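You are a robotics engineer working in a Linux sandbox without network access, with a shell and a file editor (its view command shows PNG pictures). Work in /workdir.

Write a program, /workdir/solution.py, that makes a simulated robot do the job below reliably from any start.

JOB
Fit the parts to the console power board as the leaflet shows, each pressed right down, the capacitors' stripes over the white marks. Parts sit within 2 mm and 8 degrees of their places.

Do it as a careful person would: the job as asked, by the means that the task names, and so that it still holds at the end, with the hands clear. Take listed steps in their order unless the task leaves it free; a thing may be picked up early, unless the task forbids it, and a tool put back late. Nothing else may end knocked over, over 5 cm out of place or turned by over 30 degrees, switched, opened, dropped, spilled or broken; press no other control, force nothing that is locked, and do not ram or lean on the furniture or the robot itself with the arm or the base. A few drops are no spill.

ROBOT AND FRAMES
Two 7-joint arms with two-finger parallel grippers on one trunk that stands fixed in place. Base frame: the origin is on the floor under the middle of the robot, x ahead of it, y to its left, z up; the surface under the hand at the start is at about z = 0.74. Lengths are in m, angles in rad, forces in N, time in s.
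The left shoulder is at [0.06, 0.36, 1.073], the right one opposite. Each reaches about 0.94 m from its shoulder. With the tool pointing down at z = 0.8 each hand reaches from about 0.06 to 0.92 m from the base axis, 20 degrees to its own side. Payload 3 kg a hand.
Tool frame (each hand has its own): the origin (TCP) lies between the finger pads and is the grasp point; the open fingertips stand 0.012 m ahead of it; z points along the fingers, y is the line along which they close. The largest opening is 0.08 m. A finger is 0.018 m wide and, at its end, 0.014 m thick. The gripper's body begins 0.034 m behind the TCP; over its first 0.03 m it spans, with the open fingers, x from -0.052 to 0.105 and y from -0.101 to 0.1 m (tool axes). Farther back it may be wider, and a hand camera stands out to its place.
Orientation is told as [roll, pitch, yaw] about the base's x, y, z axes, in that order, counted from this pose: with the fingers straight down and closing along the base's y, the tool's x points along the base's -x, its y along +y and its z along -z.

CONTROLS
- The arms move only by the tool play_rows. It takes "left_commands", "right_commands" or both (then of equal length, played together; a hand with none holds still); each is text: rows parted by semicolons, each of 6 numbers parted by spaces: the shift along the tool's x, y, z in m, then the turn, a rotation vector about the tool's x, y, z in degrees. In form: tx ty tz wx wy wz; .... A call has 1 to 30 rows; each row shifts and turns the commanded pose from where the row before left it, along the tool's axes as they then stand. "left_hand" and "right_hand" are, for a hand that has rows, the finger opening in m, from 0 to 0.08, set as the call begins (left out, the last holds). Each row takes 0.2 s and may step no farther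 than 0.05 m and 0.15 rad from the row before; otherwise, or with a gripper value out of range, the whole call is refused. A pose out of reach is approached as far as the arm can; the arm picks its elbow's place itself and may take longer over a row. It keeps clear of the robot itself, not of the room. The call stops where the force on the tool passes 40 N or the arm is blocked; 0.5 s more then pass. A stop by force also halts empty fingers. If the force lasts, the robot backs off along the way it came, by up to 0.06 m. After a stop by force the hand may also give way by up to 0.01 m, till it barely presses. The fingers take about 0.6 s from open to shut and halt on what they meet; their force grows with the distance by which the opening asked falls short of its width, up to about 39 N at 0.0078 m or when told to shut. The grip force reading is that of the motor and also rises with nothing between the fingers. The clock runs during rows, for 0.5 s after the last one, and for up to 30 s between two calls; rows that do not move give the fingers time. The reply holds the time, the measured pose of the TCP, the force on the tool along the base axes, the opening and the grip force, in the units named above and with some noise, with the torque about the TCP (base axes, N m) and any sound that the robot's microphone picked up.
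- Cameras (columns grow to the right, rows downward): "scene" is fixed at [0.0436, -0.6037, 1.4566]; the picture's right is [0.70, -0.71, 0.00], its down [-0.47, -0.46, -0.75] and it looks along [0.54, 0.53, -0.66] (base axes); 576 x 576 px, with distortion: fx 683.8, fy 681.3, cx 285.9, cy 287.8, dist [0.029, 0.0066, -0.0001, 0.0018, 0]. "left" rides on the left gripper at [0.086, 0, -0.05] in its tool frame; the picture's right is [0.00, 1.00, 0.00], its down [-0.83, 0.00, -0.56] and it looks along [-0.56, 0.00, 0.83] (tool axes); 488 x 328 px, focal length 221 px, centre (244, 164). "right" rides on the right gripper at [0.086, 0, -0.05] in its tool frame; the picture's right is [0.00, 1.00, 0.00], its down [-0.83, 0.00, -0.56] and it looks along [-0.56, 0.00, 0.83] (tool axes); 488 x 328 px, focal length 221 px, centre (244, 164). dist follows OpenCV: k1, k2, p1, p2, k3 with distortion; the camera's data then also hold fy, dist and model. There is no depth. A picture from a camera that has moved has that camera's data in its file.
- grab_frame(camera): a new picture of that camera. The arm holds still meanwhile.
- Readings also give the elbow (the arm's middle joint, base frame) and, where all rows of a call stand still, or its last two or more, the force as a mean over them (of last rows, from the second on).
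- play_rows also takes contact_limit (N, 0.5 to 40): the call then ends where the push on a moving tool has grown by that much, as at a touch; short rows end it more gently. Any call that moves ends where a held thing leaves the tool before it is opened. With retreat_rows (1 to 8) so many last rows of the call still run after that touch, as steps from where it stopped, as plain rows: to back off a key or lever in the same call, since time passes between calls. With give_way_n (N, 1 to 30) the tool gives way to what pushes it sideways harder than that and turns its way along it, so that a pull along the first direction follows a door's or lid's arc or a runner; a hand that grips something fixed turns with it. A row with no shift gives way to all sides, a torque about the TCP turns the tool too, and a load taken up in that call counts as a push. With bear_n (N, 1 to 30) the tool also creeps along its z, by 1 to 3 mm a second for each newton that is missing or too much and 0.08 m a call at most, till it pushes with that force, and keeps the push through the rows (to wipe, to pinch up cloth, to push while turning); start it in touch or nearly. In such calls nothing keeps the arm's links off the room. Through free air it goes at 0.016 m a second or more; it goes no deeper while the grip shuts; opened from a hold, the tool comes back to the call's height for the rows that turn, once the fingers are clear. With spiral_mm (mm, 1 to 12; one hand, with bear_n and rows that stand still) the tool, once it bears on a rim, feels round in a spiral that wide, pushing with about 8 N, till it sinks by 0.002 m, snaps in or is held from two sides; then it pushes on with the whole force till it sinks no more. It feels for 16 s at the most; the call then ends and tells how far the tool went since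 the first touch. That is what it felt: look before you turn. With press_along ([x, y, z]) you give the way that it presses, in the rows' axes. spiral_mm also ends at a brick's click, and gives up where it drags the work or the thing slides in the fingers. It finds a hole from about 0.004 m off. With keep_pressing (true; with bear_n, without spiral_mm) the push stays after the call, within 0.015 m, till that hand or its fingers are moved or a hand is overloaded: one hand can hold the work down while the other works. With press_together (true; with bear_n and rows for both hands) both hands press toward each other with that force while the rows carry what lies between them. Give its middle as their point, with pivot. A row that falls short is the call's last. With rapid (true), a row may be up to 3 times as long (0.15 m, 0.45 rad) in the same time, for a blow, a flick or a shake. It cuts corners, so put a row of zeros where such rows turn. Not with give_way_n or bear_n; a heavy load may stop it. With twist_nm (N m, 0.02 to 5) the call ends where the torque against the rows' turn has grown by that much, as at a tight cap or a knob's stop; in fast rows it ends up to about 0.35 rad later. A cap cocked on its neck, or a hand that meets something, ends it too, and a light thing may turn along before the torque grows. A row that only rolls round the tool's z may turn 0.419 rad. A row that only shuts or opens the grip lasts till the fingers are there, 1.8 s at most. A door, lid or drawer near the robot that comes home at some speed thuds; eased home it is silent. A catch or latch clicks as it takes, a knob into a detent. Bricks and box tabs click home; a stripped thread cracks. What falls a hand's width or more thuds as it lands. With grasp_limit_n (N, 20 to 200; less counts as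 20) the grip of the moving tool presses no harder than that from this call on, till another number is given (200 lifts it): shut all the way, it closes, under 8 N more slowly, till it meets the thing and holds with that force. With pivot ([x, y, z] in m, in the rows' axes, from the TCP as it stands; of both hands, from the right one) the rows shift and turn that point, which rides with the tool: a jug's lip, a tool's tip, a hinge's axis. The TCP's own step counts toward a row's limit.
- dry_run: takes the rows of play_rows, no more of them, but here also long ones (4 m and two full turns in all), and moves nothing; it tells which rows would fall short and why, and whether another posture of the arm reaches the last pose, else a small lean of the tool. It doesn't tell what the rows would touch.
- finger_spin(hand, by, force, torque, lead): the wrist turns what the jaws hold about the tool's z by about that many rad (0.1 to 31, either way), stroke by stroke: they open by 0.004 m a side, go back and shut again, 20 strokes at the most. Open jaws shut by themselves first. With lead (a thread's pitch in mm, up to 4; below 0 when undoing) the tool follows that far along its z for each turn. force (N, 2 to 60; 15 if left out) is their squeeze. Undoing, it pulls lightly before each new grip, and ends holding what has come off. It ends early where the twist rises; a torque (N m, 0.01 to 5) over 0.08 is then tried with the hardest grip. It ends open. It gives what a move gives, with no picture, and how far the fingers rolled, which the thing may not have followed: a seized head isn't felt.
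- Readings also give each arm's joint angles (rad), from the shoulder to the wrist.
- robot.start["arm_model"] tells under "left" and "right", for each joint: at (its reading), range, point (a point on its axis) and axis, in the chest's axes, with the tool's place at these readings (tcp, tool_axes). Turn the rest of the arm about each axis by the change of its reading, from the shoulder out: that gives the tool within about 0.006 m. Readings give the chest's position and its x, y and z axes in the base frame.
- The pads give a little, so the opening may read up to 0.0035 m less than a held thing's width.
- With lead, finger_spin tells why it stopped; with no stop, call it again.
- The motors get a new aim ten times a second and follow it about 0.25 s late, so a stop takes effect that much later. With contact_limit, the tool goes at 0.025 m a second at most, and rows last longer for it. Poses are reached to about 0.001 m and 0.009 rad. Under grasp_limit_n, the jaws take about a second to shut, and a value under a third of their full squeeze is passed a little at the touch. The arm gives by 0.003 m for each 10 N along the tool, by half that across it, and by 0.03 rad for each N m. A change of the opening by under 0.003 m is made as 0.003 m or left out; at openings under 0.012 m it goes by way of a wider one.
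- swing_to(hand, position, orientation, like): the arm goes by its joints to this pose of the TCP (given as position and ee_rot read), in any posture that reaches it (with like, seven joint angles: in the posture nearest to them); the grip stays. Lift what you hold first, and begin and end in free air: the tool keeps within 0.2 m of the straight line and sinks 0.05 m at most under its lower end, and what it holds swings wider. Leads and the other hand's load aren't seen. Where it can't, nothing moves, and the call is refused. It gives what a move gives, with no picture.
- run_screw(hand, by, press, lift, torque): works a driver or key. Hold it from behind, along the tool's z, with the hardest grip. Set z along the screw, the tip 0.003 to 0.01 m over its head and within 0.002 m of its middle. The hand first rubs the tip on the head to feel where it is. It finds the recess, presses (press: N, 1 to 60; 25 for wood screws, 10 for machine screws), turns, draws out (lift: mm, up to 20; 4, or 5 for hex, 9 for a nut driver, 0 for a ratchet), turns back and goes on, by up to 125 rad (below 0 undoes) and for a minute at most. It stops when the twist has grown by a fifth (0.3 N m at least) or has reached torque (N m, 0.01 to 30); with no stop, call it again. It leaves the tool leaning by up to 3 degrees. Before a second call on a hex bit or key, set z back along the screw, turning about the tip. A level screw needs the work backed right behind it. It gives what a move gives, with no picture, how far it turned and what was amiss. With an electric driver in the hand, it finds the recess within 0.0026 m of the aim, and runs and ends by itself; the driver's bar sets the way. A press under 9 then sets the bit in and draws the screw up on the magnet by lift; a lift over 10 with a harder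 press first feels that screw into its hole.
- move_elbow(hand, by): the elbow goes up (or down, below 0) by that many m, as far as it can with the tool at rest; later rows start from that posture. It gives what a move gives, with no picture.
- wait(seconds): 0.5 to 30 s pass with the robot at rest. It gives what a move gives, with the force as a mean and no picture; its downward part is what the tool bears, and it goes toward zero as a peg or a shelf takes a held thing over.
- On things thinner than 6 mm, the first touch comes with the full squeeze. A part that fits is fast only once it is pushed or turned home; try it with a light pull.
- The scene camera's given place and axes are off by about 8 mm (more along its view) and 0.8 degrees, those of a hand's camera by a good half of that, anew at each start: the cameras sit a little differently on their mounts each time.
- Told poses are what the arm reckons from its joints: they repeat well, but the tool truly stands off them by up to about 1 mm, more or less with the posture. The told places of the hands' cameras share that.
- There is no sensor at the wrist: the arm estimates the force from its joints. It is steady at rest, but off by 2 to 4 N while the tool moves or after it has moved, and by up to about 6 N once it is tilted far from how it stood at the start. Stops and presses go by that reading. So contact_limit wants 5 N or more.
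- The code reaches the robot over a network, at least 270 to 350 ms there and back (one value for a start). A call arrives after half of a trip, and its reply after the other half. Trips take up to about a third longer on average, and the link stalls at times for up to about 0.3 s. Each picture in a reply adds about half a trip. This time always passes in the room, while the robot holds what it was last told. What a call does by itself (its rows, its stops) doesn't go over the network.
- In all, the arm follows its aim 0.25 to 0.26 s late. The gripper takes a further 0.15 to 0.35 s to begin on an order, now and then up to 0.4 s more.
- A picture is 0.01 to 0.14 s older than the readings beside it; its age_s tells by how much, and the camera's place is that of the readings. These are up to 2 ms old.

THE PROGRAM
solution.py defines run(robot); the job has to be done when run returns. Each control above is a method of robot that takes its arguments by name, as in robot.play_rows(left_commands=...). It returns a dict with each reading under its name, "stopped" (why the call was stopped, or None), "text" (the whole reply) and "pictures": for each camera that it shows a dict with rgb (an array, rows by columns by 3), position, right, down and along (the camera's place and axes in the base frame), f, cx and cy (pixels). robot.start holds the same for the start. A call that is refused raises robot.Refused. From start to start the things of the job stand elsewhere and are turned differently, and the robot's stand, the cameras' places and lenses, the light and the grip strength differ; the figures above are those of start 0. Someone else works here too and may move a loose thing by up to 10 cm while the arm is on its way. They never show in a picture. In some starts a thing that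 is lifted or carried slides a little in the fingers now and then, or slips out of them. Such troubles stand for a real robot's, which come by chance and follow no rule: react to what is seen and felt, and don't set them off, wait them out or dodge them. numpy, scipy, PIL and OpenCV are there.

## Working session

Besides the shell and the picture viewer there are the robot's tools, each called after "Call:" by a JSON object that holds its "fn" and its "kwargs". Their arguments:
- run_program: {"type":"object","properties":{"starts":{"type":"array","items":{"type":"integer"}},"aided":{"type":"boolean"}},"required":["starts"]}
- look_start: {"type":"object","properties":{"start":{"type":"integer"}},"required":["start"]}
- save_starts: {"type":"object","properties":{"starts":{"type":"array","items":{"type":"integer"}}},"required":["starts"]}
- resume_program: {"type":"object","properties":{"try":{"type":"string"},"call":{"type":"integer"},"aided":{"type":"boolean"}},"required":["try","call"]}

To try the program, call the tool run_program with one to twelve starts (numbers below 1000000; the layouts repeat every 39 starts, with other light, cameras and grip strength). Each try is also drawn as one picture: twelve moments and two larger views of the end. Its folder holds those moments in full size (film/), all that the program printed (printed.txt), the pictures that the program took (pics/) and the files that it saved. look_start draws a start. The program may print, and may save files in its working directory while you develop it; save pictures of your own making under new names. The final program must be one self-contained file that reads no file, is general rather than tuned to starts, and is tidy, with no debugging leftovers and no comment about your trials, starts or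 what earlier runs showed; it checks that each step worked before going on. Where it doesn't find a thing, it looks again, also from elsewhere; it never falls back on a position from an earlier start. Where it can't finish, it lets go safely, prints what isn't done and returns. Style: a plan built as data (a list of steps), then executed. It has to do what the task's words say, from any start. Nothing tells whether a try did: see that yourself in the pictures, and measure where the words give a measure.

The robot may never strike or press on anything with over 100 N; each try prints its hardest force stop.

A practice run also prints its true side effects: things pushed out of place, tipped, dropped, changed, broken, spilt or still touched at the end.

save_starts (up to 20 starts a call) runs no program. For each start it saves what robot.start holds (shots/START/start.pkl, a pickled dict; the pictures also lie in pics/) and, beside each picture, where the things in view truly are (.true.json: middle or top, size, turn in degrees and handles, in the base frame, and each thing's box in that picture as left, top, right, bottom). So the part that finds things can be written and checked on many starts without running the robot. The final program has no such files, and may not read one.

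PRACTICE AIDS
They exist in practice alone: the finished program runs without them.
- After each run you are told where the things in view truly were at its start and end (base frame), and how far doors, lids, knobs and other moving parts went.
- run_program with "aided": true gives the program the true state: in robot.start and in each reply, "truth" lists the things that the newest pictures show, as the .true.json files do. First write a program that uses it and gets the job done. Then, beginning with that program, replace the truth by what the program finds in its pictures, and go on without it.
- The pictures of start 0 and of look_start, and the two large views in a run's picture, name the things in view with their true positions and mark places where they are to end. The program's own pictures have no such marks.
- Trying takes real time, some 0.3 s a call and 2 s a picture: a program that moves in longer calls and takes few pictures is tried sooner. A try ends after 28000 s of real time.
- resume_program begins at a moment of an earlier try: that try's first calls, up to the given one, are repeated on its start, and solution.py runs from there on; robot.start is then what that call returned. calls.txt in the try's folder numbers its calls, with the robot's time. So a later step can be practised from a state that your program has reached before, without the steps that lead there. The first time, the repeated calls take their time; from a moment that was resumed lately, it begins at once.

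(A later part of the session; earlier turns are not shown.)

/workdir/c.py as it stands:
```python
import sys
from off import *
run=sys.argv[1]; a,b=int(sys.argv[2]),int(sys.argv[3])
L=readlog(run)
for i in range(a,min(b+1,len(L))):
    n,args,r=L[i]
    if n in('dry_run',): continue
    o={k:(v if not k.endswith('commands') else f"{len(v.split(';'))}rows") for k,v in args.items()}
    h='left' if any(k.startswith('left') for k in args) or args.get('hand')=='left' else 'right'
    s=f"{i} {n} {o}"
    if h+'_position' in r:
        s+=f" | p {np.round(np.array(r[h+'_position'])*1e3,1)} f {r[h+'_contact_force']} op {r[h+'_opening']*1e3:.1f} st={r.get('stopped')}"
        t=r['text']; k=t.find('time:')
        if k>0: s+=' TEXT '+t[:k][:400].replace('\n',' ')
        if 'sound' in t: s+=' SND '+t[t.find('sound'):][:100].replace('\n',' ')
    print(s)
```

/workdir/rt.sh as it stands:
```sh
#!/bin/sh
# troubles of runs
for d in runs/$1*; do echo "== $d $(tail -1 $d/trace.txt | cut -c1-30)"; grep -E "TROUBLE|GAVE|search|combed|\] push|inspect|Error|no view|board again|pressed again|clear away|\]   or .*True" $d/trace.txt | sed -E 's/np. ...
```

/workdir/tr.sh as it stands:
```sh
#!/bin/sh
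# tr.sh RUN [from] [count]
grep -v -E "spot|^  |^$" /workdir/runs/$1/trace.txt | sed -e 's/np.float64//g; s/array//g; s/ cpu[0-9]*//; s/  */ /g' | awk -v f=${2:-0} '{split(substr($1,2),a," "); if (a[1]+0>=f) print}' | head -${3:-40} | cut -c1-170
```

Call:
{"fn": "run_program", "kwargs": {"starts": [195,196,197,198,199,200,201,202,203,204,205,211], "aided": true}}

```text
start 195: the program ran to its end; ended at 1708 s after 851 calls; force stops 0; side effects: none; picture: runs/040_start195/film.png
truly, at the start (base frame, m): mains connector middle [0.357, 0.137, 0.751], turned 155.0 degrees; disc varistor middle [0.465, 0.13, 0.763], turned -90.0 degrees; film capacitor middle [0.605, -0.31, 0.763], turned 0.0 degrees; copper choke middle [0.456, -0.165, 0.758], turned 140.0 degrees; bridge rectifier middle [0.465, -0.25, 0.763], turned 90.0 degrees; large capacitor middle [0.486, 0.325, 0.751], turned -43.0 degrees; large capacitor middle [0.509, -0.299, 0.759], turned 2.0 degrees; transistor heat sink middle [0.39, -0.058, 0.756], turned -94.0 degrees; transformer middle [0.508, -0.404, 0.765], turned -136.0 degrees; small capacitor middle [0.725, 0.157, 0.748], turned 175.0 degrees; small capacitor middle [0.654, -0.251, 0.756], turned -84.0 degrees; small capacitor middle [0.49, 0.05, 0.756], turned 175.0 degrees; output connector middle [0.414, -0.286, 0.755], turned -73.0 degrees; leaflet middle [0.78, -0.09, 0.873], turned -90.0 degrees; console power board middle [0.565, -0.09, 0.757], turned -90.0 degrees; green job tray middle [0.525, -0.09, 0.767], turned -90.0 degrees
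truly, at the end (base frame, m): mains connector middle [0.532, 0.006, 0.771], turned -90.0 degrees; disc varistor middle [0.57, 0.0, 0.772], turned -90.0 degrees; film capacitor middle [0.606, -0.002, 0.772], turned 90.0 degrees; copper choke middle [0.603, -0.046, 0.775], turned 90.0 degrees; bridge rectifier middle [0.568, -0.046, 0.772], turned -90.0 degrees; large capacitor middle [0.531, -0.036, 0.781], turned -90.0 degrees; large capacitor middle [0.531, -0.074, 0.781], turned -90.0 degrees; transistor heat sink middle [0.61, -0.102, 0.779], turned -90.0 degrees; transformer middle [0.562, -0.116, 0.777], turned -90.0 degrees; small capacitor middle [0.534, -0.158, 0.775], turned -90.0 degrees; small capacitor middle [0.568, -0.158, 0.775], turned -90.0 degrees; small capacitor middle [0.602, -0.158, 0.775], turned -90.0 degrees; output connector middle [0.568, -0.19, 0.769], turned -90.0 degrees; white parts box inner wall middle [0.472, -0.8, 0.741], turned to 0.0 degrees (shut 90.0, open 0.0); console power board middle [0.566, -0.09, 0.757], turned -90.0 degrees
truly, parts that move: white parts box inner wall turns from 90 (shut) to 0 (open) degrees: 0 at the start, 0 to 0 on the way, 0 at the end

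start 196: the program ran to its end; ended at 1483 s after 746 calls; force stops 0; side effects: none; picture: runs/040_start196/film.png
truly, at the start (base frame, m): mains connector middle [0.356, 0.172, 0.751], turned 176.0 degrees; disc varistor middle [0.465, 0.23, 0.763], turned -90.0 degrees; film capacitor middle [0.656, -0.219, 0.753], turned 146.0 degrees; copper choke middle [0.432, 0.057, 0.758], turned 20.0 degrees; bridge rectifier middle [0.465, -0.15, 0.763], turned 90.0 degrees; large capacitor middle [0.494, 0.165, 0.759], turned -5.0 degrees; large capacitor middle [0.567, -0.292, 0.759], turned -56.0 degrees; transistor heat sink middle [0.393, 0.224, 0.756], turned 156.0 degrees; transformer middle [0.396, -0.173, 0.765], turned -141.0 degrees; small capacitor middle [0.604, 0.202, 0.756], turned -87.0 degrees; small capacitor middle [0.605, -0.18, 0.756], turned 15.0 degrees; small capacitor middle [0.461, 0.123, 0.756], turned 53.0 degrees; output connector middle [0.457, -0.298, 0.755], turned -161.0 degrees; console power board middle [0.565, 0.01, 0.757], turned -90.0 degrees; green job tray middle [0.525, 0.01, 0.767], turned -90.0 degrees; leaflet middle [0.78, 0.01, 0.873], turned -90.0 degrees
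truly, at the end (base frame, m): mains connector middle [0.531, 0.105, 0.77], turned -90.0 degrees; disc varistor middle [0.569, 0.099, 0.772], turned -90.0 degrees; film capacitor middle [0.605, 0.097, 0.772], turned -90.0 degrees; copper choke middle [0.603, 0.053, 0.775], turned -90.0 degrees; bridge rectifier middle [0.567, 0.053, 0.772], turned -90.0 degrees; large capacitor middle [0.53, 0.025, 0.781], turned -90.0 degrees; large capacitor middle [0.53, 0.063, 0.781], turned -90.0 degrees; transistor heat sink middle [0.609, -0.003, 0.779], turned -90.0 degrees; transformer middle [0.561, -0.017, 0.777], turned -90.0 degrees; small capacitor middle [0.532, -0.059, 0.775], turned -90.0 degrees; small capacitor middle [0.6, -0.059, 0.775], turned -90.0 degrees; small capacitor middle [0.567, -0.059, 0.776], turned -90.0 degrees; output connector middle [0.567, -0.091, 0.77], turned -90.0 degrees; white parts box inner wall middle [0.472, -0.699, 0.741], turned to 0.0 degrees (shut 90.0, open 0.0); white parts box wall top middle [0.472, -0.725, 0.741], turned to -0.0 degrees (shut 90.0, open 0.0); white parts box front wall middle [0.472, -0.751, 0.741], turned to -0.0 degrees (shut 90.0, open 0.0)
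truly, parts that move: white parts box inner wall turns from 90 (shut) to 0 (open) degrees: 0 at the start, 0 to 0 on the way, 0 at the end; white parts box wall top turns from 90 (shut) to 0 (open) degrees: -0 at the start, -0 to -0 on the way, -0 at the end; white parts box front wall turns from 90 (shut) to 0 (open) degrees: -0 at the start, -0 to -0 on the way, -0 at the end

start 197: the program ran to its end; ended at 1555 s after 784 calls; force stops 1, the hardest at 40 N; side effects: none; picture: runs/040_start197/film.png
truly, at the start (base frame, m): mains connector middle [0.408, -0.075, 0.757], turned 119.0 degrees; disc varistor middle [0.465, 0.13, 0.763], turned -90.0 degrees; film capacitor middle [0.605, -0.31, 0.763], turned 0.0 degrees; copper choke middle [0.55, 0.261, 0.75], turned -86.0 degrees; bridge rectifier middle [0.465, -0.25, 0.763], turned 90.0 degrees; large capacitor middle [0.491, 0.218, 0.759], turned 21.0 degrees; large capacitor middle [0.444, -0.325, 0.759], turned 15.0 degrees; transistor heat sink middle [0.414, 0.135, 0.756], turned 66.0 degrees; transformer middle [0.416, -0.179, 0.765], turned 109.0 degrees; small capacitor middle [0.625, 0.151, 0.756], turned 52.0 degrees; small capacitor middle [0.642, -0.267, 0.756], turned -14.0 degrees; small capacitor middle [0.354, 0.104, 0.748], turned 177.0 degrees; output connector middle [0.423, -0.235, 0.755], turned 100.0 degrees; console power board middle [0.565, -0.09, 0.757], turned -90.0 degrees; green job tray middle [0.525, -0.09, 0.767], turned -90.0 degrees; leaflet middle [0.78, -0.09, 0.873], turned -90.0 degrees
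truly, at the end (base frame, m): mains connector middle [0.531, 0.006, 0.77], turned -90.0 degrees; disc varistor middle [0.569, 0.0, 0.772], turned -90.0 degrees; film capacitor middle [0.605, -0.002, 0.772], turned 90.0 degrees; copper choke middle [0.603, -0.046, 0.775], turned -90.0 degrees; bridge rectifier middle [0.567, -0.046, 0.772], turned -90.0 degrees; large capacitor middle [0.531, -0.036, 0.781], turned -90.0 degrees; large capacitor middle [0.532, -0.074, 0.781], turned -90.0 degrees; transistor heat sink middle [0.61, -0.102, 0.779], turned -90.0 degrees; transformer middle [0.561, -0.116, 0.777], turned -90.0 degrees; small capacitor middle [0.567, -0.158, 0.775], turned -90.0 degrees; small capacitor middle [0.601, -0.158, 0.775], turned -90.0 degrees; small capacitor middle [0.533, -0.158, 0.775], turned -90.0 degrees; output connector middle [0.568, -0.19, 0.769], turned -90.0 degrees; white parts box inner wall middle [0.472, -0.799, 0.741], turned to 0.0 degrees (shut 90.0, open 0.0); console power board middle [0.565, -0.09, 0.757], turned -90.0 degrees
truly, parts that move: white parts box inner wall turns from 90 (shut) to 0 (open) degrees: 0 at the start, 0 to 0 on the way, 0 at the end

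start 198: the program ran to its end; ended at 1480 s after 733 calls; force stops 0; side effects: none; picture: runs/040_start198/film.png
truly, at the start (base frame, m): mains connector middle [0.508, 0.228, 0.757], turned 56.0 degrees; disc varistor middle [0.415, 0.13, 0.763], turned -90.0 degrees; film capacitor middle [0.622, -0.342, 0.753], turned 162.0 degrees; copper choke middle [0.443, 0.073, 0.758], turned -172.0 degrees; bridge rectifier middle [0.415, -0.25, 0.763], turned 90.0 degrees; large capacitor middle [0.449, 0.119, 0.759], turned -2.0 degrees; large capacitor middle [0.475, -0.387, 0.759], turned -70.0 degrees; transistor heat sink middle [0.374, 0.186, 0.756], turned -126.0 degrees; transformer middle [0.363, -0.177, 0.765], turned 107.0 degrees; small capacitor middle [0.584, 0.123, 0.756], turned -12.0 degrees; small capacitor middle [0.58, -0.294, 0.756], turned 27.0 degrees; small capacitor middle [0.417, 0.019, 0.756], turned -100.0 degrees; output connector middle [0.529, -0.365, 0.755], turned 108.0 degrees; console power board middle [0.515, -0.09, 0.757], turned -90.0 degrees; green job tray middle [0.475, -0.09, 0.767], turned -90.0 degrees; leaflet middle [0.73, -0.09, 0.873], turned -90.0 degrees
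truly, at the end (base frame, m): mains connector middle [0.48, 0.005, 0.77], turned -90.0 degrees; disc varistor middle [0.518, -0.001, 0.772], turned -90.0 degrees; film capacitor middle [0.554, -0.002, 0.772], turned -90.0 degrees; copper choke middle [0.552, -0.046, 0.775], turned -90.0 degrees; bridge rectifier middle [0.516, -0.047, 0.772], turned -90.0 degrees; large capacitor middle [0.481, -0.075, 0.781], turned -90.0 degrees; large capacitor middle [0.48, -0.037, 0.781], turned -90.0 degrees; transistor heat sink middle [0.559, -0.102, 0.779], turned -90.0 degrees; transformer middle [0.511, -0.117, 0.777], turned -90.0 degrees; small capacitor middle [0.483, -0.159, 0.775], turned -90.0 degrees; small capacitor middle [0.551, -0.158, 0.775], turned -90.0 degrees; small capacitor middle [0.517, -0.159, 0.775], turned -90.0 degrees; output connector middle [0.517, -0.191, 0.77], turned -90.0 degrees; console power board middle [0.515, -0.091, 0.757], turned -90.0 degrees; white parts box inner wall middle [0.422, -0.8, 0.741], turned to 0.0 degrees (shut 90.0, open 0.0); green job tray middle [0.475, -0.09, 0.767], turned -90.0 degrees
truly, parts that move: white parts box inner wall turns from 90 (shut) to 0 (open) degrees: 0 at the start, 0 to 0 on the way, 0 at the end

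start 199: the program ran to its end; ended at 1420 s after 723 calls; force stops 0; side effects: none; picture: runs/040_start199/film.png
truly, at the start (base frame, m): mains connector middle [0.375, 0.189, 0.757], turned 109.0 degrees; disc varistor middle [0.365, 0.13, 0.763], turned -90.0 degrees; film capacitor middle [0.538, -0.295, 0.753], turned 161.0 degrees; copper choke middle [0.302, 0.122, 0.758], turned -66.0 degrees; bridge rectifier middle [0.365, -0.25, 0.763], turned 90.0 degrees; large capacitor middle [0.445, 0.176, 0.759], turned 77.0 degrees; large capacitor middle [0.408, -0.326, 0.759], turned -177.0 degrees; transistor heat sink middle [0.346, -0.011, 0.756], turned -169.0 degrees; transformer middle [0.473, -0.392, 0.765], turned -163.0 degrees; small capacitor middle [0.537, 0.219, 0.756], turned -76.0 degrees; small capacitor middle [0.482, -0.241, 0.756], turned 8.0 degrees; small capacitor middle [0.325, 0.06, 0.756], turned -1.0 degrees; output connector middle [0.351, -0.057, 0.755], turned 131.0 degrees; leaflet middle [0.683, -0.037, 0.873], turned -90.0 degrees; console power board middle [0.465, -0.09, 0.757], turned -90.0 degrees; green job tray middle [0.425, -0.09, 0.767], turned -90.0 degrees
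truly, at the end (base frame, m): mains connector middle [0.43, 0.005, 0.77], turned -90.0 degrees; disc varistor middle [0.468, -0.001, 0.773], turned -90.0 degrees; film capacitor middle [0.504, -0.003, 0.772], turned -90.0 degrees; copper choke middle [0.502, -0.047, 0.775], turned -90.0 degrees; bridge rectifier middle [0.466, -0.047, 0.772], turned -90.0 degrees; large capacitor middle [0.43, -0.037, 0.781], turned -90.0 degrees; large capacitor middle [0.43, -0.075, 0.781], turned -90.0 degrees; transistor heat sink middle [0.508, -0.103, 0.779], turned -90.0 degrees; transformer middle [0.46, -0.117, 0.777], turned -90.0 degrees; small capacitor middle [0.467, -0.159, 0.775], turned -90.0 degrees; small capacitor middle [0.432, -0.159, 0.775], turned -90.0 degrees; small capacitor middle [0.5, -0.159, 0.775], turned -90.0 degrees; output connector middle [0.466, -0.191, 0.77], turned -90.0 degrees; console power board middle [0.464, -0.091, 0.757], turned -90.0 degrees

start 200: the program ran to its end; ended at 1372 s after 723 calls; force stops 0; side effects: none; picture: runs/040_start200/film.png
truly, at the start (base frame, m): mains connector middle [0.276, 0.241, 0.757], turned 163.0 degrees; disc varistor middle [0.365, 0.23, 0.763], turned -90.0 degrees; film capacitor middle [0.543, -0.227, 0.753], turned 88.0 degrees; copper choke middle [0.537, 0.298, 0.758], turned -98.0 degrees; bridge rectifier middle [0.365, -0.15, 0.763], turned 90.0 degrees; large capacitor middle [0.426, 0.297, 0.759], turned -91.0 degrees; large capacitor middle [0.386, -0.307, 0.759], turned 131.0 degrees; transistor heat sink middle [0.314, 0.164, 0.756], turned 102.0 degrees; transformer middle [0.326, -0.174, 0.765], turned 166.0 degrees; small capacitor middle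 [0.556, 0.212, 0.756], turned -61.0 degrees; small capacitor middle [0.512, -0.181, 0.756], turned -151.0 degrees; small capacitor middle [0.325, 0.118, 0.756], turned -95.0 degrees; output connector middle [0.523, -0.297, 0.755], turned -80.0 degrees; leaflet middle [0.682, 0.019, 0.873], turned -89.0 degrees; console power board middle [0.465, 0.01, 0.757], turned -90.0 degrees; green job tray middle [0.425, 0.01, 0.767], turned -90.0 degrees
truly, at the end (base frame, m): mains connector middle [0.431, 0.106, 0.771], turned -90.0 degrees; disc varistor middle [0.469, 0.1, 0.772], turned -90.0 degrees; film capacitor middle [0.505, 0.098, 0.772], turned -90.0 degrees; copper choke middle [0.503, 0.054, 0.775], turned -90.0 degrees; bridge rectifier middle [0.467, 0.054, 0.772], turned -90.0 degrees; large capacitor middle [0.431, 0.064, 0.781], turned -90.0 degrees; large capacitor middle [0.431, 0.026, 0.781], turned -90.0 degrees; transistor heat sink middle [0.509, -0.002, 0.779], turned -90.0 degrees; transformer middle [0.461, -0.016, 0.776], turned -90.0 degrees; small capacitor middle [0.467, -0.058, 0.775], turned -90.0 degrees; small capacitor middle [0.433, -0.058, 0.775], turned -90.0 degrees; small capacitor middle [0.501, -0.058, 0.775], turned -90.0 degrees; output connector middle [0.467, -0.09, 0.769], turned -90.0 degrees; white parts box inner wall middle [0.372, -0.7, 0.741], turned to 0.0 degrees (shut 90.0, open 0.0); white parts box left front ear middle [0.481, -0.748, 0.741], turned to -0.0 degrees (shut 90.0, open 0.0); white parts box wall top middle [0.372, -0.725, 0.741], turned to -0.0 degrees (shut 90.0, open 0.0)
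truly, parts that move: white parts box inner wall turns from 90 (shut) to 0 (open) degrees: 0 at the start, 0 to 0 on the way, 0 at the end; white parts box left front ear turns from 90 (shut) to 0 (open) degrees: -0 at the start, -0 to -0 on the way, -0 at the end; white parts box wall top turns from 90 (shut) to 0 (open) degrees: -0 at the start, -0 to -0 on the way, -0 at the end

start 201: the program ran to its end; ended at 1128 s after 619 calls; force stops 0; side effects: none; picture: runs/040_start201/film.png
truly, at the start (base frame, m): mains connector middle [0.593, 0.309, 0.757], turned 64.0 degrees; disc varistor middle [0.565, 0.23, 0.763], turned -90.0 degrees; film capacitor middle [0.749, -0.188, 0.753], turned -83.0 degrees; copper choke middle [0.483, 0.275, 0.758], turned 6.0 degrees; bridge rectifier middle [0.565, -0.15, 0.763], turned 90.0 degrees; large capacitor middle [0.635, 0.23, 0.771], turned -90.0 degrees; large capacitor middle [0.642, -0.298, 0.759], turned -132.0 degrees; transistor heat sink middle [0.714, 0.337, 0.756], turned -112.0 degrees; transformer middle [0.513, 0.112, 0.765], turned 165.0 degrees; small capacitor middle [0.705, 0.23, 0.766], turned 90.0 degrees; small capacitor middle [0.705, -0.15, 0.766], turned -90.0 degrees; small capacitor middle [0.458, 0.114, 0.748], turned 170.0 degrees; output connector middle [0.52, -0.182, 0.755], turned -120.0 degrees; green job tray middle [0.625, 0.01, 0.767], turned -90.0 degrees; console power board middle [0.665, 0.01, 0.757], turned -90.0 degrees
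truly, at the end (base frame, m): mains connector middle [0.631, 0.104, 0.771], turned -90.0 degrees; disc varistor middle [0.669, 0.098, 0.773], turned -90.0 degrees; film capacitor middle [0.705, 0.096, 0.772], turned -90.0 degrees; copper choke middle [0.703, 0.052, 0.775], turned -90.0 degrees; bridge rectifier middle [0.667, 0.052, 0.772], turned -90.0 degrees; large capacitor middle [0.631, 0.062, 0.781], turned -90.0 degrees; large capacitor middle [0.631, 0.025, 0.781], turned -90.0 degrees; transistor heat sink middle [0.709, -0.004, 0.779], turned -90.0 degrees; transformer middle [0.661, -0.018, 0.777], turned -90.0 degrees; small capacitor middle [0.701, -0.06, 0.775], turned -90.0 degrees; small capacitor middle [0.667, -0.06, 0.775], turned -90.0 degrees; small capacitor middle [0.633, -0.06, 0.775], turned -90.0 degrees; output connector middle [0.667, -0.092, 0.77], turned -90.0 degrees; white parts box inner wall middle [0.572, -0.699, 0.741], turned to 0.0 degrees (shut 90.0, open 0.0); white parts box wall top middle [0.572, -0.725, 0.741], turned to -0.0 degrees (shut 90.0, open 0.0); white parts box right front ear middle [0.463, -0.748, 0.741], turned to -0.0 degrees (shut 90.0, open 0.0)
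truly, parts that move: white parts box inner wall turns from 90 (shut) to 0 (open) degrees: 0 at the start, 0 to 0 on the way, 0 at the end; white parts box wall top turns from 90 (shut) to 0 (open) degrees: -0 at the start, -0 to -0 on the way, -0 at the end; white parts box front wall turns from 90 (shut) to 0 (open) degrees: -0 at the start, -0 to -0 on the way, -0 at the end; white parts box right front ear turns from 90 (shut) to 0 (open) degrees: -0 at the start, -0 to -0 on the way, -0 at the end

start 202: the program ran to its end; ended at 1650 s after 799 calls; force stops 0; side effects: none; picture: runs/040_start202/film.png
truly, at the start (base frame, m): mains connector middle [0.554, 0.012, 0.757], turned 7.0 degrees; disc varistor middle [0.565, 0.23, 0.763], turned -90.0 degrees; film capacitor middle [0.788, -0.221, 0.75], turned -165.0 degrees; copper choke middle [0.484, 0.252, 0.758], turned 63.0 degrees; bridge rectifier middle [0.565, -0.15, 0.763], turned 90.0 degrees; large capacitor middle [0.644, 0.181, 0.772], turned 22.0 degrees; large capacitor middle [0.692, -0.268, 0.759], turned 129.0 degrees; transistor heat sink middle [0.469, -0.11, 0.755], turned -111.0 degrees; transformer middle [0.507, 0.099, 0.765], turned 41.0 degrees; small capacitor middle [0.748, 0.29, 0.756], turned 136.0 degrees; small capacitor middle [0.755, -0.177, 0.756], turned -45.0 degrees; small capacitor middle [0.523, 0.158, 0.756], turned -64.0 degrees; output connector middle [0.537, -0.239, 0.755], turned -93.0 degrees; green job tray middle [0.625, 0.01, 0.767], turned -90.0 degrees; console power board middle [0.665, 0.01, 0.757], turned -90.0 degrees
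truly, at the end (base frame, m): mains connector middle [0.625, 0.109, 0.77], turned -90.0 degrees; disc varistor middle [0.663, 0.103, 0.773], turned -90.0 degrees; film capacitor middle [0.699, 0.1, 0.772], turned -90.0 degrees; copper choke middle [0.696, 0.057, 0.775], turned -90.0 degrees; bridge rectifier middle [0.661, 0.057, 0.772], turned -90.0 degrees; large capacitor middle [0.625, 0.067, 0.781], turned -90.0 degrees; large capacitor middle [0.625, 0.029, 0.781], turned -90.0 degrees; transistor heat sink middle [0.703, 0.001, 0.779], turned -90.0 degrees; transformer middle [0.655, -0.013, 0.776], turned -90.0 degrees; small capacitor middle [0.627, -0.055, 0.775], turned -90.0 degrees; small capacitor middle [0.694, -0.055, 0.775], turned -90.0 degrees; small capacitor middle [0.66, -0.055, 0.775], turned -90.0 degrees; output connector middle [0.661, -0.087, 0.769], turned -90.0 degrees; white parts box inner wall middle [0.572, -0.699, 0.741], turned to 0.0 degrees (shut 90.0, open 0.0); white parts box wall top middle [0.572, -0.725, 0.741], turned to -0.0 degrees (shut 90.0, open 0.0); white parts box right front ear middle [0.463, -0.748, 0.741], turned to -0.0 degrees (shut 90.0, open 0.0)
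truly, parts that move: white parts box inner wall turns from 90 (shut) to 0 (open) degrees: 0 at the start, 0 to 0 on the way, 0 at the end; white parts box wall top turns from 90 (shut) to 0 (open) degrees: -0 at the start, -0 to -0 on the way, -0 at the end; white parts box front wall turns from 90 (shut) to 0 (open) degrees: -0 at the start, -0 to -0 on the way, -0 at the end; white parts box right front ear turns from 90 (shut) to 0 (open) degrees: -0 at the start, -0 to -0 on the way, -0 at the end

start 203: the program ran to its end; ended at 1372 s after 711 calls; force stops 0; side effects: none; picture: runs/040_start203/film.png
truly, at the start (base frame, m): mains connector middle [0.445, 0.318, 0.749], turned -80.0 degrees; disc varistor middle [0.365, 0.18, 0.763], turned -90.0 degrees; film capacitor middle [0.516, -0.326, 0.753], turned -106.0 degrees; copper choke middle [0.355, -0.076, 0.758], turned 65.0 degrees; bridge rectifier middle [0.365, -0.2, 0.763], turned 90.0 degrees; large capacitor middle [0.464, 0.154, 0.759], turned 142.0 degrees; large capacitor middle [0.442, -0.294, 0.759], turned -79.0 degrees; transistor heat sink middle [0.409, 0.274, 0.756], turned -8.0 degrees; transformer middle [0.331, -0.32, 0.765], turned -14.0 degrees; small capacitor middle [0.536, 0.208, 0.756], turned -99.0 degrees; small capacitor middle [0.53, -0.194, 0.756], turned -153.0 degrees; small capacitor middle [0.316, 0.069, 0.756], turned -81.0 degrees; output connector middle [0.54, -0.241, 0.755], turned -173.0 degrees; leaflet middle [0.68, -0.04, 0.873], turned -90.0 degrees; console power board middle [0.465, -0.04, 0.757], turned -90.0 degrees; green job tray middle [0.425, -0.04, 0.767], turned -90.0 degrees
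truly, at the end (base frame, m): mains connector middle [0.431, 0.055, 0.771], turned -90.0 degrees; disc varistor middle [0.469, 0.05, 0.772], turned -90.0 degrees; film capacitor middle [0.505, 0.048, 0.772], turned -90.0 degrees; copper choke middle [0.503, 0.004, 0.775], turned -90.0 degrees; bridge rectifier middle [0.467, 0.004, 0.772], turned -90.0 degrees; large capacitor middle [0.431, -0.024, 0.781], turned -90.0 degrees; large capacitor middle [0.431, 0.014, 0.781], turned -90.0 degrees; transistor heat sink middle [0.509, -0.052, 0.778], turned -90.0 degrees; transformer middle [0.461, -0.066, 0.777], turned -90.0 degrees; small capacitor middle [0.501, -0.108, 0.775], turned -90.0 degrees; small capacitor middle [0.433, -0.108, 0.775], turned -90.0 degrees; small capacitor middle [0.467, -0.108, 0.775], turned -90.0 degrees; output connector middle [0.467, -0.14, 0.769], turned -90.0 degrees; white parts box inner wall middle [0.372, -0.75, 0.741], turned to 0.0 degrees (shut 90.0, open 0.0); white parts box left front ear middle [0.481, -0.799, 0.741], turned to -0.0 degrees (shut 90.0, open 0.0); white parts box wall top middle [0.372, -0.775, 0.741], turned to -0.0 degrees (shut 90.0, open 0.0)
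truly, parts that move: white parts box inner wall turns from 90 (shut) to 0 (open) degrees: 0 at the start, 0 to 0 on the way, 0 at the end; white parts box left front ear turns from 90 (shut) to 0 (open) degrees: -0 at the start, -0 to -0 on the way, -0 at the end; white parts box wall top turns from 90 (shut) to 0 (open) degrees: -0 at the start, -0 to -0 on the way, -0 at the end

start 204: the program ran to its end; ended at 1356 s after 677 calls; force stops 2, the hardest at 40 N; side effects: none; picture: runs/040_start204/film.png
truly, at the start (base frame, m): mains connector middle [0.536, 0.362, 0.749], turned -177.0 degrees; disc varistor middle [0.365, 0.23, 0.763], turned -90.0 degrees; film capacitor middle [0.535, -0.223, 0.756], turned 25.0 degrees; copper choke middle [0.328, 0.247, 0.758], turned -127.0 degrees; bridge rectifier middle [0.365, -0.15, 0.763], turned 90.0 degrees; large capacitor middle [0.402, 0.227, 0.759], turned -29.0 degrees; large capacitor middle [0.435, -0.21, 0.771], turned 0.0 degrees; transistor heat sink middle [0.295, 0.032, 0.756], turned 159.0 degrees; transformer middle [0.341, -0.057, 0.765], turned -109.0 degrees; small capacitor middle [0.497, 0.33, 0.756], turned 159.0 degrees; small capacitor middle [0.551, -0.151, 0.756], turned 82.0 degrees; small capacitor middle [0.38, 0.198, 0.756], turned -105.0 degrees; output connector middle [0.282, 0.104, 0.755], turned 84.0 degrees; console power board middle [0.465, 0.01, 0.757], turned -90.0 degrees; leaflet middle [0.684, 0.02, 0.873], turned -90.0 degrees; green job tray middle [0.425, 0.01, 0.767], turned -90.0 degrees
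truly, at the end (base frame, m): mains connector middle [0.431, 0.106, 0.771], turned -90.0 degrees; disc varistor middle [0.469, 0.1, 0.772], turned -90.0 degrees; film capacitor middle [0.505, 0.098, 0.772], turned -90.0 degrees; copper choke middle [0.503, 0.054, 0.775], turned -90.0 degrees; bridge rectifier middle [0.467, 0.054, 0.772], turned -90.0 degrees; large capacitor middle [0.431, 0.026, 0.781], turned -90.0 degrees; large capacitor middle [0.431, 0.064, 0.781], turned -90.0 degrees; transistor heat sink middle [0.509, -0.002, 0.779], turned -90.0 degrees; transformer middle [0.461, -0.016, 0.777], turned -90.0 degrees; small capacitor middle [0.467, -0.058, 0.775], turned -90.0 degrees; small capacitor middle [0.501, -0.058, 0.775], turned -90.0 degrees; small capacitor middle [0.434, -0.058, 0.775], turned -90.0 degrees; output connector middle [0.467, -0.09, 0.769], turned -90.0 degrees; white parts box inner wall middle [0.372, -0.7, 0.741], turned to 0.0 degrees (shut 90.0, open 0.0); white parts box left front ear middle [0.481, -0.748, 0.741], turned to -0.0 degrees (shut 90.0, open 0.0); white parts box wall top middle [0.372, -0.725, 0.741], turned to -0.0 degrees (shut 90.0, open 0.0)
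truly, parts that move: white parts box inner wall turns from 90 (shut) to 0 (open) degrees: 0 at the start, 0 to 0 on the way, 0 at the end; white parts box left front ear turns from 90 (shut) to 0 (open) degrees: -0 at the start, -0 to -0 on the way, -0 at the end; white parts box wall top turns from 90 (shut) to 0 (open) degrees: -0 at the start, -0 to -0 on the way, -0 at the end

start 205: the program ran to its end; ended at 1409 s after 730 calls; force stops 0; side effects: none; picture: runs/040_start205/film.png
truly, at the start (base frame, m): mains connector middle [0.597, 0.288, 0.757], turned 88.0 degrees; disc varistor middle [0.565, 0.23, 0.763], turned -90.0 degrees; film capacitor middle [0.739, -0.293, 0.753], turned 48.0 degrees; copper choke middle [0.498, 0.145, 0.758], turned -175.0 degrees; bridge rectifier middle [0.565, -0.15, 0.763], turned 90.0 degrees; large capacitor middle [0.682, 0.212, 0.759], turned 20.0 degrees; large capacitor middle [0.605, -0.253, 0.759], turned 0.0 degrees; transistor heat sink middle [0.492, -0.035, 0.756], turned 26.0 degrees; transformer middle [0.495, -0.19, 0.765], turned -25.0 degrees; small capacitor middle [0.739, 0.196, 0.756], turned 28.0 degrees; small capacitor middle [0.746, -0.22, 0.756], turned -35.0 degrees; small capacitor middle [0.546, 0.108, 0.756], turned 10.0 degrees; output connector middle [0.567, -0.308, 0.755], turned -101.0 degrees; console power board middle [0.665, 0.01, 0.757], turned -90.0 degrees; green job tray middle [0.625, 0.01, 0.767], turned -90.0 degrees; leaflet middle [0.88, 0.01, 0.873], turned -90.0 degrees
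truly, at the end (base frame, m): mains connector middle [0.631, 0.106, 0.77], turned -90.0 degrees; disc varistor middle [0.669, 0.1, 0.772], turned -90.0 degrees; film capacitor middle [0.705, 0.098, 0.772], turned -90.0 degrees; copper choke middle [0.703, 0.054, 0.775], turned -90.0 degrees; bridge rectifier middle [0.667, 0.054, 0.772], turned -90.0 degrees; large capacitor middle [0.631, 0.026, 0.781], turned -90.0 degrees; large capacitor middle [0.63, 0.064, 0.781], turned -90.0 degrees; transistor heat sink middle [0.709, -0.002, 0.779], turned -90.0 degrees; transformer middle [0.661, -0.016, 0.776], turned -90.0 degrees; small capacitor middle [0.632, -0.058, 0.775], turned -90.0 degrees; small capacitor middle [0.7, -0.058, 0.775], turned -90.0 degrees; small capacitor middle [0.666, -0.058, 0.775], turned -90.0 degrees; output connector middle [0.666, -0.09, 0.77], turned -90.0 degrees; white parts box inner wall middle [0.572, -0.699, 0.741], turned to 0.0 degrees (shut 90.0, open 0.0); white parts box wall top middle [0.572, -0.725, 0.741], turned to -0.0 degrees (shut 90.0, open 0.0); white parts box right front ear middle [0.463, -0.748, 0.741], turned to -0.0 degrees (shut 90.0, open 0.0)
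truly, parts that move: white parts box inner wall turns from 90 (shut) to 0 (open) degrees: 0 at the start, 0 to 0 on the way, 0 at the end; white parts box left front ear turns from 90 (shut) to 0 (open) degrees: -0 at the start, -0 to -0 on the way, -0 at the end; white parts box wall top turns from 90 (shut) to 0 (open) degrees: -0 at the start, -0 to -0 on the way, -0 at the end; white parts box right front ear turns from 90 (shut) to 0 (open) degrees: -0 at the start, -0 to -0 on the way, -0 at the end

start 211: the program ran to its end; ended at 1521 s after 765 calls; force stops 0; side effects: none; picture: runs/040_start211/film.png
truly, at the start (base frame, m): mains connector middle [0.399, 0.038, 0.757], turned 11.0 degrees; disc varistor middle [0.415, 0.23, 0.763], turned -90.0 degrees; film capacitor middle [0.607, -0.258, 0.753], turned 25.0 degrees; copper choke middle [0.452, 0.15, 0.758], turned -3.0 degrees; bridge rectifier middle [0.415, -0.15, 0.763], turned 90.0 degrees; large capacitor middle [0.45, 0.247, 0.759], turned -11.0 degrees; large capacitor middle [0.534, -0.252, 0.759], turned -37.0 degrees; transistor heat sink middle [0.392, -0.094, 0.756], turned 72.0 degrees; transformer middle [0.334, -0.202, 0.765], turned -103.0 degrees; small capacitor middle [0.607, 0.219, 0.756], turned 12.0 degrees; small capacitor middle [0.609, -0.158, 0.756], turned -12.0 degrees; small capacitor middle [0.395, 0.116, 0.756], turned 20.0 degrees; output connector middle [0.362, -0.252, 0.755], turned -135.0 degrees; leaflet middle [0.73, 0.01, 0.873], turned -90.0 degrees; console power board middle [0.515, 0.01, 0.757], turned -90.0 degrees; green job tray middle [0.475, 0.01, 0.767], turned -90.0 degrees
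truly, at the end (base frame, m): mains connector middle [0.482, 0.106, 0.77], turned -90.0 degrees; disc varistor middle [0.52, 0.1, 0.773], turned -90.0 degrees; film capacitor middle [0.556, 0.098, 0.772], turned -90.0 degrees; copper choke middle [0.554, 0.054, 0.775], turned -90.0 degrees; bridge rectifier middle [0.518, 0.054, 0.772], turned -90.0 degrees; large capacitor middle [0.481, 0.026, 0.781], turned -90.0 degrees; large capacitor middle [0.481, 0.064, 0.781], turned -90.0 degrees; transistor heat sink middle [0.56, -0.002, 0.779], turned -90.0 degrees; transformer middle [0.512, -0.016, 0.777], turned -90.0 degrees; small capacitor middle [0.552, -0.058, 0.775], turned -90.0 degrees; small capacitor middle [0.483, -0.058, 0.775], turned -90.0 degrees; small capacitor middle [0.518, -0.058, 0.775], turned -90.0 degrees; output connector middle [0.518, -0.09, 0.769], turned -90.0 degrees; white parts box inner wall middle [0.422, -0.7, 0.741], turned to 0.0 degrees (shut 90.0, open 0.0); white parts box wall top middle [0.422, -0.725, 0.741], turned to -0.0 degrees (shut 90.0, open 0.0); white parts box left front ear middle [0.531, -0.748, 0.741], turned to -0.0 degrees (shut 90.0, open 0.0)
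truly, parts that move: white parts box inner wall turns from 90 (shut) to 0 (open) degrees: 0 at the start, 0 to 0 on the way, 0 at the end; white parts box wall top turns from 90 (shut) to 0 (open) degrees: -0 at the start, -0 to -0 on the way, -0 at the end; white parts box left front ear turns from 90 (shut) to 0 (open) degrees: -0 at the start, -0 to -0 on the way, -0 at the end
```

```bash
cd /workdir; export OMP_NUM_THREADS=1 OPENBLAS_NUM_THREADS=1; rm -rf /tmp/src_040; cp -r src /tmp/src_040; ./rt.sh 040 170 14; grep -H "passed\|force on the tool\|40 N" runs/040_start197/trace.txt runs/040_start204/trace.txt | cut -c1-260; cat runs/040_*/printed.txt
```

```text
== runs/040_start195 [851 1708s cpu240] end
[205] TROUBLE the part slipped out of the right hand
[205] search round film capacitor [ 604.35 -248.2 747.97]
[224] combed []
[224] search table film capacitor
[270] or 10.5 (True, ((119), ([-0.45, -0.26, 0. ])), (0), (0))
[270] push right [-19.87 -2.26 0. ] ((6), ([ 0., -0., 0.])) 0.08 False
[593] push left [ 6.04 94.81 0. ] ((-97), ([-0.49, 0.31, 0. ])) 0.08 False
[825] TROUBLE the pins did not find their holes
[825] inspect [-185. 40. 120.] 4
== runs/040_start196 [746 1482s cpu198] end
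[338] TROUBLE the part has moved
[344] TROUBLE the part is not where it was
[372] TROUBLE the pins did not find their holes
[372] inspect [ 0. -60. 120.] 4
[460] TROUBLE the fingers met something on their way
[517] push left [20. -0.12 0. ] ((89), ([ 0., -0., 0.])) 0.0 False
== runs/040_start197 [784 1555s cpu257] end
[353] TROUBLE the fingers did not meet the part
[359] push left [ 16.03 -11.97 0. ] ((53), ([ 0., -0., 0.])) 0.0 False
[380] TROUBLE the fingers met something on their way
[390] or 7.3 (True, ((-15), ([-0.07, -0.25, 0. ])), (0), (0))
[390] push left [ 5.1 -34.63 0. ] ((8), ([ 0., -0., 0.])) 0.0 False
[461] or 6.0 (True, ((-14), ([ 0., -0., 0.])), (0), (0))
[461] push right [ -4.82 -19.41 0. ] ((-13), ([ 0., -0., 0.])) 0.0 False
[520] search table small capacitor
== runs/040_start198 [733 1480s cpu224] end
[131] TROUBLE the part has slid in the fingers
[131] inspect [ 0. -60. 120.] 4
[444] TROUBLE the part is not where it was
[454] or 6.4 (True, ((-7e-15), ([-0., 0., 0.])), (0), (0))
[454] push right [ 1.6 -64.98 0. ] ((1), ([ 0., -0., 0.])) 0.0 False
[516] or 7.3 (True, ((-30), ([ 0., 0., -0.])), (0), (0))
== runs/040_start199 [723 1419s cpu232] end
[111] TROUBLE the part has slid in the fingers
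[111] inspect [ 0. -60. 120.] 4
[268] TROUBLE the part is not where it was
[476] TROUBLE the pins did not find their holes
[476] inspect [-185. 40. 120.] 4
[547] TROUBLE the pins did not find their holes
[547] inspect [-185. 40. 120.] 4
== runs/040_start200 [723 1372s cpu171] end
[557] TROUBLE the pins did not find their holes
[557] inspect [185. 40. 120.] 4
== runs/040_start201 [619 1128s cpu150] end
[568] TROUBLE the part is not where it was
== runs/040_start202 [799 1650s cpu236] end
[202] or 10.1 (True, ((-86), ([ 0.52, 0.22, -0. ])), (0.03), (0.04))
[202] push right [19.43 4.74 0. ] ((13), ([ 0.06, -0.25, 0. ])) 0.0 False
[217] TROUBLE the part is not where it was
[241] TROUBLE the part sits otherwise in the fingers than was planned
[422] TROUBLE the left arm was stopped: stopped in row 7 (left hand): the held thing left the tool; the commanded pose is now the measured one
[422] inspect [ 0. -60. 120.] 4
[424] TROUBLE the part slipped out of the left hand
[424] search round transformer [566.03 18.64 747.88]
[467] TROUBLE the pins did not find their holes
[467] inspect [ 0. -60. 120.] 4
[510] TROUBLE the right arm fell short of its goal
[719] inspect [185. 40. 120.] 4
== runs/040_start203 [711 1372s cpu211] end
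[161] TROUBLE the part slipped out of the left hand
[161] search round mains connector [321.81 22.13 747.87]
[491] or 7.2 (True, ((30), ([-0., 0., 0.])), (0), (0))
== runs/040_start204 [677 1356s cpu230] end
[258] TROUBLE the part is not where it was
[466] or 7.6 (True, ((75), ([-0., 0., 0.])), (0), (0))
[466] push left [-34.57 5.45 0. ] ((-98), ([ 0.04, 0.26, -0. ])) 0.0 False
[483] push left [-34.48 6.03 0. ] ((170), ([ 0., -0., 0.])) 0.08 False
== runs/040_start205 [730 1409s cpu188] end
[129] TROUBLE the part has moved
[135] TROUBLE the part is not where it was
[135] search round mains connector [598.53 284.92 748.21]
[579] TROUBLE the pins did not find their holes
[579] inspect [ 0. -60. 120.] 4
== runs/040_start211 [765 1521s cpu222] end
[80] TROUBLE the part has moved
[86] TROUBLE the part is not where it was
[460] TROUBLE the part has moved
[550] or 6.6 (True, ((30), ([ 0.13, -0.23, 0. ])), (0), (0))
runs/040_start197/trace.txt:[351 664s cpu98]    reply: stopped in row 1 (left hand): the force on the tool passed its limit at 40 N (the readings are from after the  []
runs/040_start197/trace.txt:[378 739s cpu127]    reply: stopped in row 5 (left hand): the force on the tool changed by as much as was asked; the commanded pose now li []
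runs/040_start197/trace.txt:[572 1151s cpu215]    reply: stopped in row 5 (left hand): the force on the tool changed by as much as was asked; the commanded pose now li []
runs/040_start197/trace.txt:[730 1450s cpu250]    reply: stopped in row 12 (right hand): the force on the tool changed by as much as was asked; the commanded pose now  []
runs/040_start204/trace.txt:[158 280s cpu53]    reply: stopped in row 4 (right hand): the force on the tool changed by as much as was asked; the commanded pose now l []
runs/040_start204/trace.txt:[425 816s cpu135]    reply: stopped in row 2 (right hand): the force on the tool passed its limit at 40 N (the readings are from after the []
runs/040_start204/trace.txt:[472 930s cpu165]    reply: stopped in row 10 (left hand): the force on the tool passed its limit at 40 N (the readings are from after the []
runs/040_start204/trace.txt:[592 1184s cpu208]    reply: stopped in row 4 (left hand): the force on the tool changed by as much as was asked; the commanded pose now li []
```

```bash
cd /workdir; export OMP_NUM_THREADS=1 OPENBLAS_NUM_THREADS=1; ./tr.sh 040_start197 340 26 | grep -v mark; python3 c.py 040_start197 347 354 | cut -c1-230; echo; ./tr.sh 040_start204 420 22 | grep -v mark;  python3 c.py 040_start204 421 430 | cut -c1-230; ./tr.sh 040_start204 466 14 | grep -v mark; python3 c.py 040_start204 468 476 | cut -c1-230
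```

```text
[344 636s] spin 236 153 170 had 0 now 83
[344 636s] ends 236 104 had 0 now 131
[344 636s] review small capacitor [628.37 149.24 756.15] [ 0.82 0.58 -0.02] 84 0.2 False 83
[344 636s] fetch C5 6.2 left (([11.02, 7.8 , 1.5 ]), ([-0.82, -0.58, -0. ]), (0.0), (0.03))
[344 636s] or 6.2 (False, ((-37.57937159589977), ([ 0.01, 0.02, -0. ])), (0.016), (0.03))
[344 636s] push would cost 6.6 clearing inf None
[347 657s] hover [-0.38 0.32 -0.01] 0.1 93 0.23
[349 660s] settle [ 0.3 -0.17 -0.89 -0. 0.03 -0.29] [ 0.16 -0.33 0.21 -0.01 0.08 0.16]
[350 662s] close in [-0.13 0.35 -0.39]
[351 664s] reply: stopped in row 1 (left hand): the force on the tool passed its limit at 40 N (the readings are from after the []
[351 664s] grip 0.0 of 16.0
[353 668s] TROUBLE the fingers did not meet the part
[359 681s] spin 218 139 173 had 0 now 80
[359 681s] ends 218 115 had 0 now 104
[359 681s] review small capacitor [626.7 146.2 755.86] [ 0.99 0.16 -0.02] 90 0.22 False 80
[359 681s] fetch C5 7.4 left (([13.33, 2.11, 0.5 ]), ([-0.99, -0.16, -0. ]), (0.0), (0.03))
[359 681s] or 7.4 (False, ((143.25228274620002), ([ 0.01, 0.02, -0. ])), (0.016), (0.03))
[359 681s] push would cost 7.1 clearing inf None
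[359 681s] push left [ 16.03 -11.97 0. ] ((53.25228274620003), ([ 0., -0., 0.])) 0.0 False
[363 710s] settle [ 0.01 -0.82 0.92 -0.11 -0. 0.14] [ 0.37 0.16 -0.38 -0.11 -0. 0.14]
[364 712s] close in [-0.09 -0.12 -0.28]
[365 714s] shoved [-0.48 0.46 0.38] [ 0.3 2. -1.3]
[373 727s] spin 270 225 166 had 0 now 45
[373 727s] ends 270 116 had 0 now 154
[373 727s] review small capacitor [635.68 139.53 756.44] [ 0.99 0.16 -0.03] 96 0.21 False 45
[373 727s] fetch C5 5.9 left (([ 8.01, 2.2 , 16.13]), ([-0.94, -0.26, 0.21]), (1.0), (0.022))
347 grab_frame {'camera': 'left'}
348 play_rows {'left_commands': '4rows'} | p [619.8 155.8 794.9] f [1.1, 0.1, -0.6] op 30.6 st=None
349 play_rows {'left_commands': '1rows'} | p [619.8 155.6 793.8] f [0.8, -0.3, 0.1] op 30.6 st=None
350 play_rows {'left_commands': '5rows', 'contact_limit': 7.0} | p [620.  156.3 770.4] f [0.9, 0.0, -0.2] op 30.6 st=None
351 play_rows {'left_commands': '5rows', 'left_hand': 0.0} | p [621.8 156.8 776.3] f [-0.5, 0.9, 0.7] op 0.0 st=stopped in row 1 (left hand): the force on the tool passed its limit at 40 N (the readings are from after the stop); t
352 play_rows {'left_commands': '5rows', 'left_hand': 0.03} | p [621.8 156.8 776.3] f [0.0, 0.7, -0.7] op 30.1 st=None
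353 play_rows {'left_commands': '6rows'} | p [621.8 155.9 821.2] f [-0.6, 0.0, -2.2] op 30.1 st=None

[420 809s] hover [-0.19 0.2 -0.03] 0.4 115 0.28
[422 812s] settle [-0.29 -0.97 0.83 -0.07 -0.09 -0.1 ] [ 0.37 0.64 -0.3 -0.07 -0.09 -0.1 ]
[423 813s] settle [ 0.37 0.64 -0.3 -0.07 -0.09 -0.1 ] [-0.18 0.23 0.22 0.37 0.08 0.05]
[424 815s] close in [-0.22 -0.34 0.07]
[425 816s] reply: stopped in row 2 (right hand): the force on the tool passed its limit at 40 N (the readings are from after the []
[425 816s] grip 14.8 of 16.0
[426 817s] draw out [-0.3 -1.3 -3. ] -0.4 4.5
[427 820s] meet [-185. 40. 85.]
[435 832s] spin 261 116 78 had 94 now 226
[435 832s] ends 261 88 had 166 now 254
[435 832s] measure [ 0.75 -3.02 0.4 ] [ 0.97 -0.84 -0.47] 131 0.36
[435 832s] hand over [ 0. 0. 23.5] [-0.71 0.71 0. ] 1.0
[439 838s] settle [ 0.54 -0.13 -0.42 -0.28 0.07 -0.04] [-0.13 -0.39 -0.24 0.29 -0.01 0.05]
[440 840s] close in [ 0.19 -0.33 0.24]
[441 842s] grip 15.2 of 16.0
[450 866s] slide 1.2 [-2.63 0.22 2.4 ] [-0.01 0.69 -1.24] 0.41
[450 866s] board moved [ 0.35 0.12 -0.04] 3
[452 869s] settle [ 0.86 -0.77 -1.39 0.17 -0.28 0.25] [-0.19 -0.12 0.71 -0. 0.17 0.25]
[453 870s] settle [-0.19 -0.12 0.71 -0. 0.17 0.25] [-0.05 -0.41 -0.89 0. 0.23 -0.26]
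421 play_rows {'right_commands': '4rows'} | p [ 535.5 -137.8  783.9] f [0.2, 0.6, 0.4] op 26.0 st=None
422 play_rows {'right_commands': '1rows'} | p [ 534.7 -139.2  785.2] f [0.9, 0.3, 0.2] op 26.0 st=None
423 play_rows {'right_commands': '1rows'} | p [ 534.7 -138.7  784.5] f [0.0, -0.5, -0.7] op 26.0 st=None
424 play_rows {'right_commands': '5rows', 'contact_limit': 7.0} | p [ 543.2 -143.8  762.8] f [0.6, 0.5, 1.6] op 26.0 st=None
425 play_rows {'right_commands': '5rows', 'right_hand': 0.0} | p [ 542.4 -143.8  762.9] f [2.2, -0.8, -0.1] op 14.8 st=stopped in row 2 (right hand): the force on the tool passed its limit at 40 N (the readings are from after the 
426 play_rows {'right_commands': '3rows'} | p [ 542.7 -144.7  767.8] f [0.3, -0.8, -1.4] op 14.8 st=None
427 play_rows {'right_commands': '7rows'} | p [ 542.5 -144.3  821.8] f [0.6, -0.1, -1.0] op 14.8 st=None
429 play_rows {'right_commands': '24rows'} | p [464.1 167.3 824.5] f [0.9, -1.6, 0.0] op 14.8 st=None
[466 891s] spin 315 274 178 had 0 now 42
[466 891s] ends 315 103 had 0 now 213
[466 891s] review small capacitor [383.09 196. 756.2 ] [ 0.99 -0.14 -0.04] 97 0.23 False 42
[466 891s] fetch C6 inf None None
[466 891s] or 7.6 (True, ((75.00000000000001), ([-0., 0., 0.])), (0.033), (0.039))
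[466 891s] push would cost 3.9 clearing 8.8 large capacitor
[466 891s] push left [-34.57 5.45 0. ] ((-98.95840175093575), ([ 0.04, 0.26, -0. ])) 0.0 False
[470 926s] settle [ 0.65 -0.33 0.14 0.18 0.05 -0.26] [-0.29 0.11 0.03 -0.22 0.33 0.14]
[471 927s] close in [-0.4 -0.16 0.01]
[472 930s] reply: stopped in row 10 (left hand): the force on the tool passed its limit at 40 N (the readings are from after the []
[472 930s] shoved [15.21 -3.04 0.83] [1.8 0.8 1. ]
[483 952s] spin 278 192 178 had 0 now 87
[483 952s] ends 278 127 had 0 now 151
[483 952s] review small capacitor [382.06 195.82 756.02] [ 0.98 -0.19 -0.01] 113 0.26 False 87
468 play_rows {'left_commands': '24rows', 'left_hand': 0.0} | p [427.5 185.7 819.5] f [1.8, 2.2, 0.5] op 0.0 st=None
469 play_rows {'left_commands': '4rows'} | p [421.7 187.1 798.7] f [2.9, 0.4, 1.7] op 0.0 st=None
470 play_rows {'left_commands': '1rows'} | p [422.  186.1 798.7] f [2.4, 2.1, -0.1] op 0.0 st=None
471 play_rows {'left_commands': '5rows', 'contact_limit': 7.0} | p [415.6 187.  775.6] f [1.3, 1.7, 1.7] op 0.0 st=None
472 play_rows {'left_commands': '13rows', 'contact_limit': 10.0} | p [392.5 190.4 776.4] f [1.8, 0.8, 1.0] op 0.0 st=stopped in row 10 (left hand): the force on the tool passed its limit at 40 N (the readings are from after the st
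473 play_rows {'left_commands': '2rows'} | p [394.9 190.6 776.5] f [2.1, -0.3, -0.4] op 0.0 st=None
474 play_rows {'left_commands': '6rows'} | p [406.7 188.5 819.4] f [1.9, 1.3, -2.2] op 0.0 st=None
476 play_rows {'left_commands': '16rows', 'left_hand': 0.08} | p [ 500.5  450.9 1009.3] f [1.4, -1.8, 0.5] op 80.0 st=None
```

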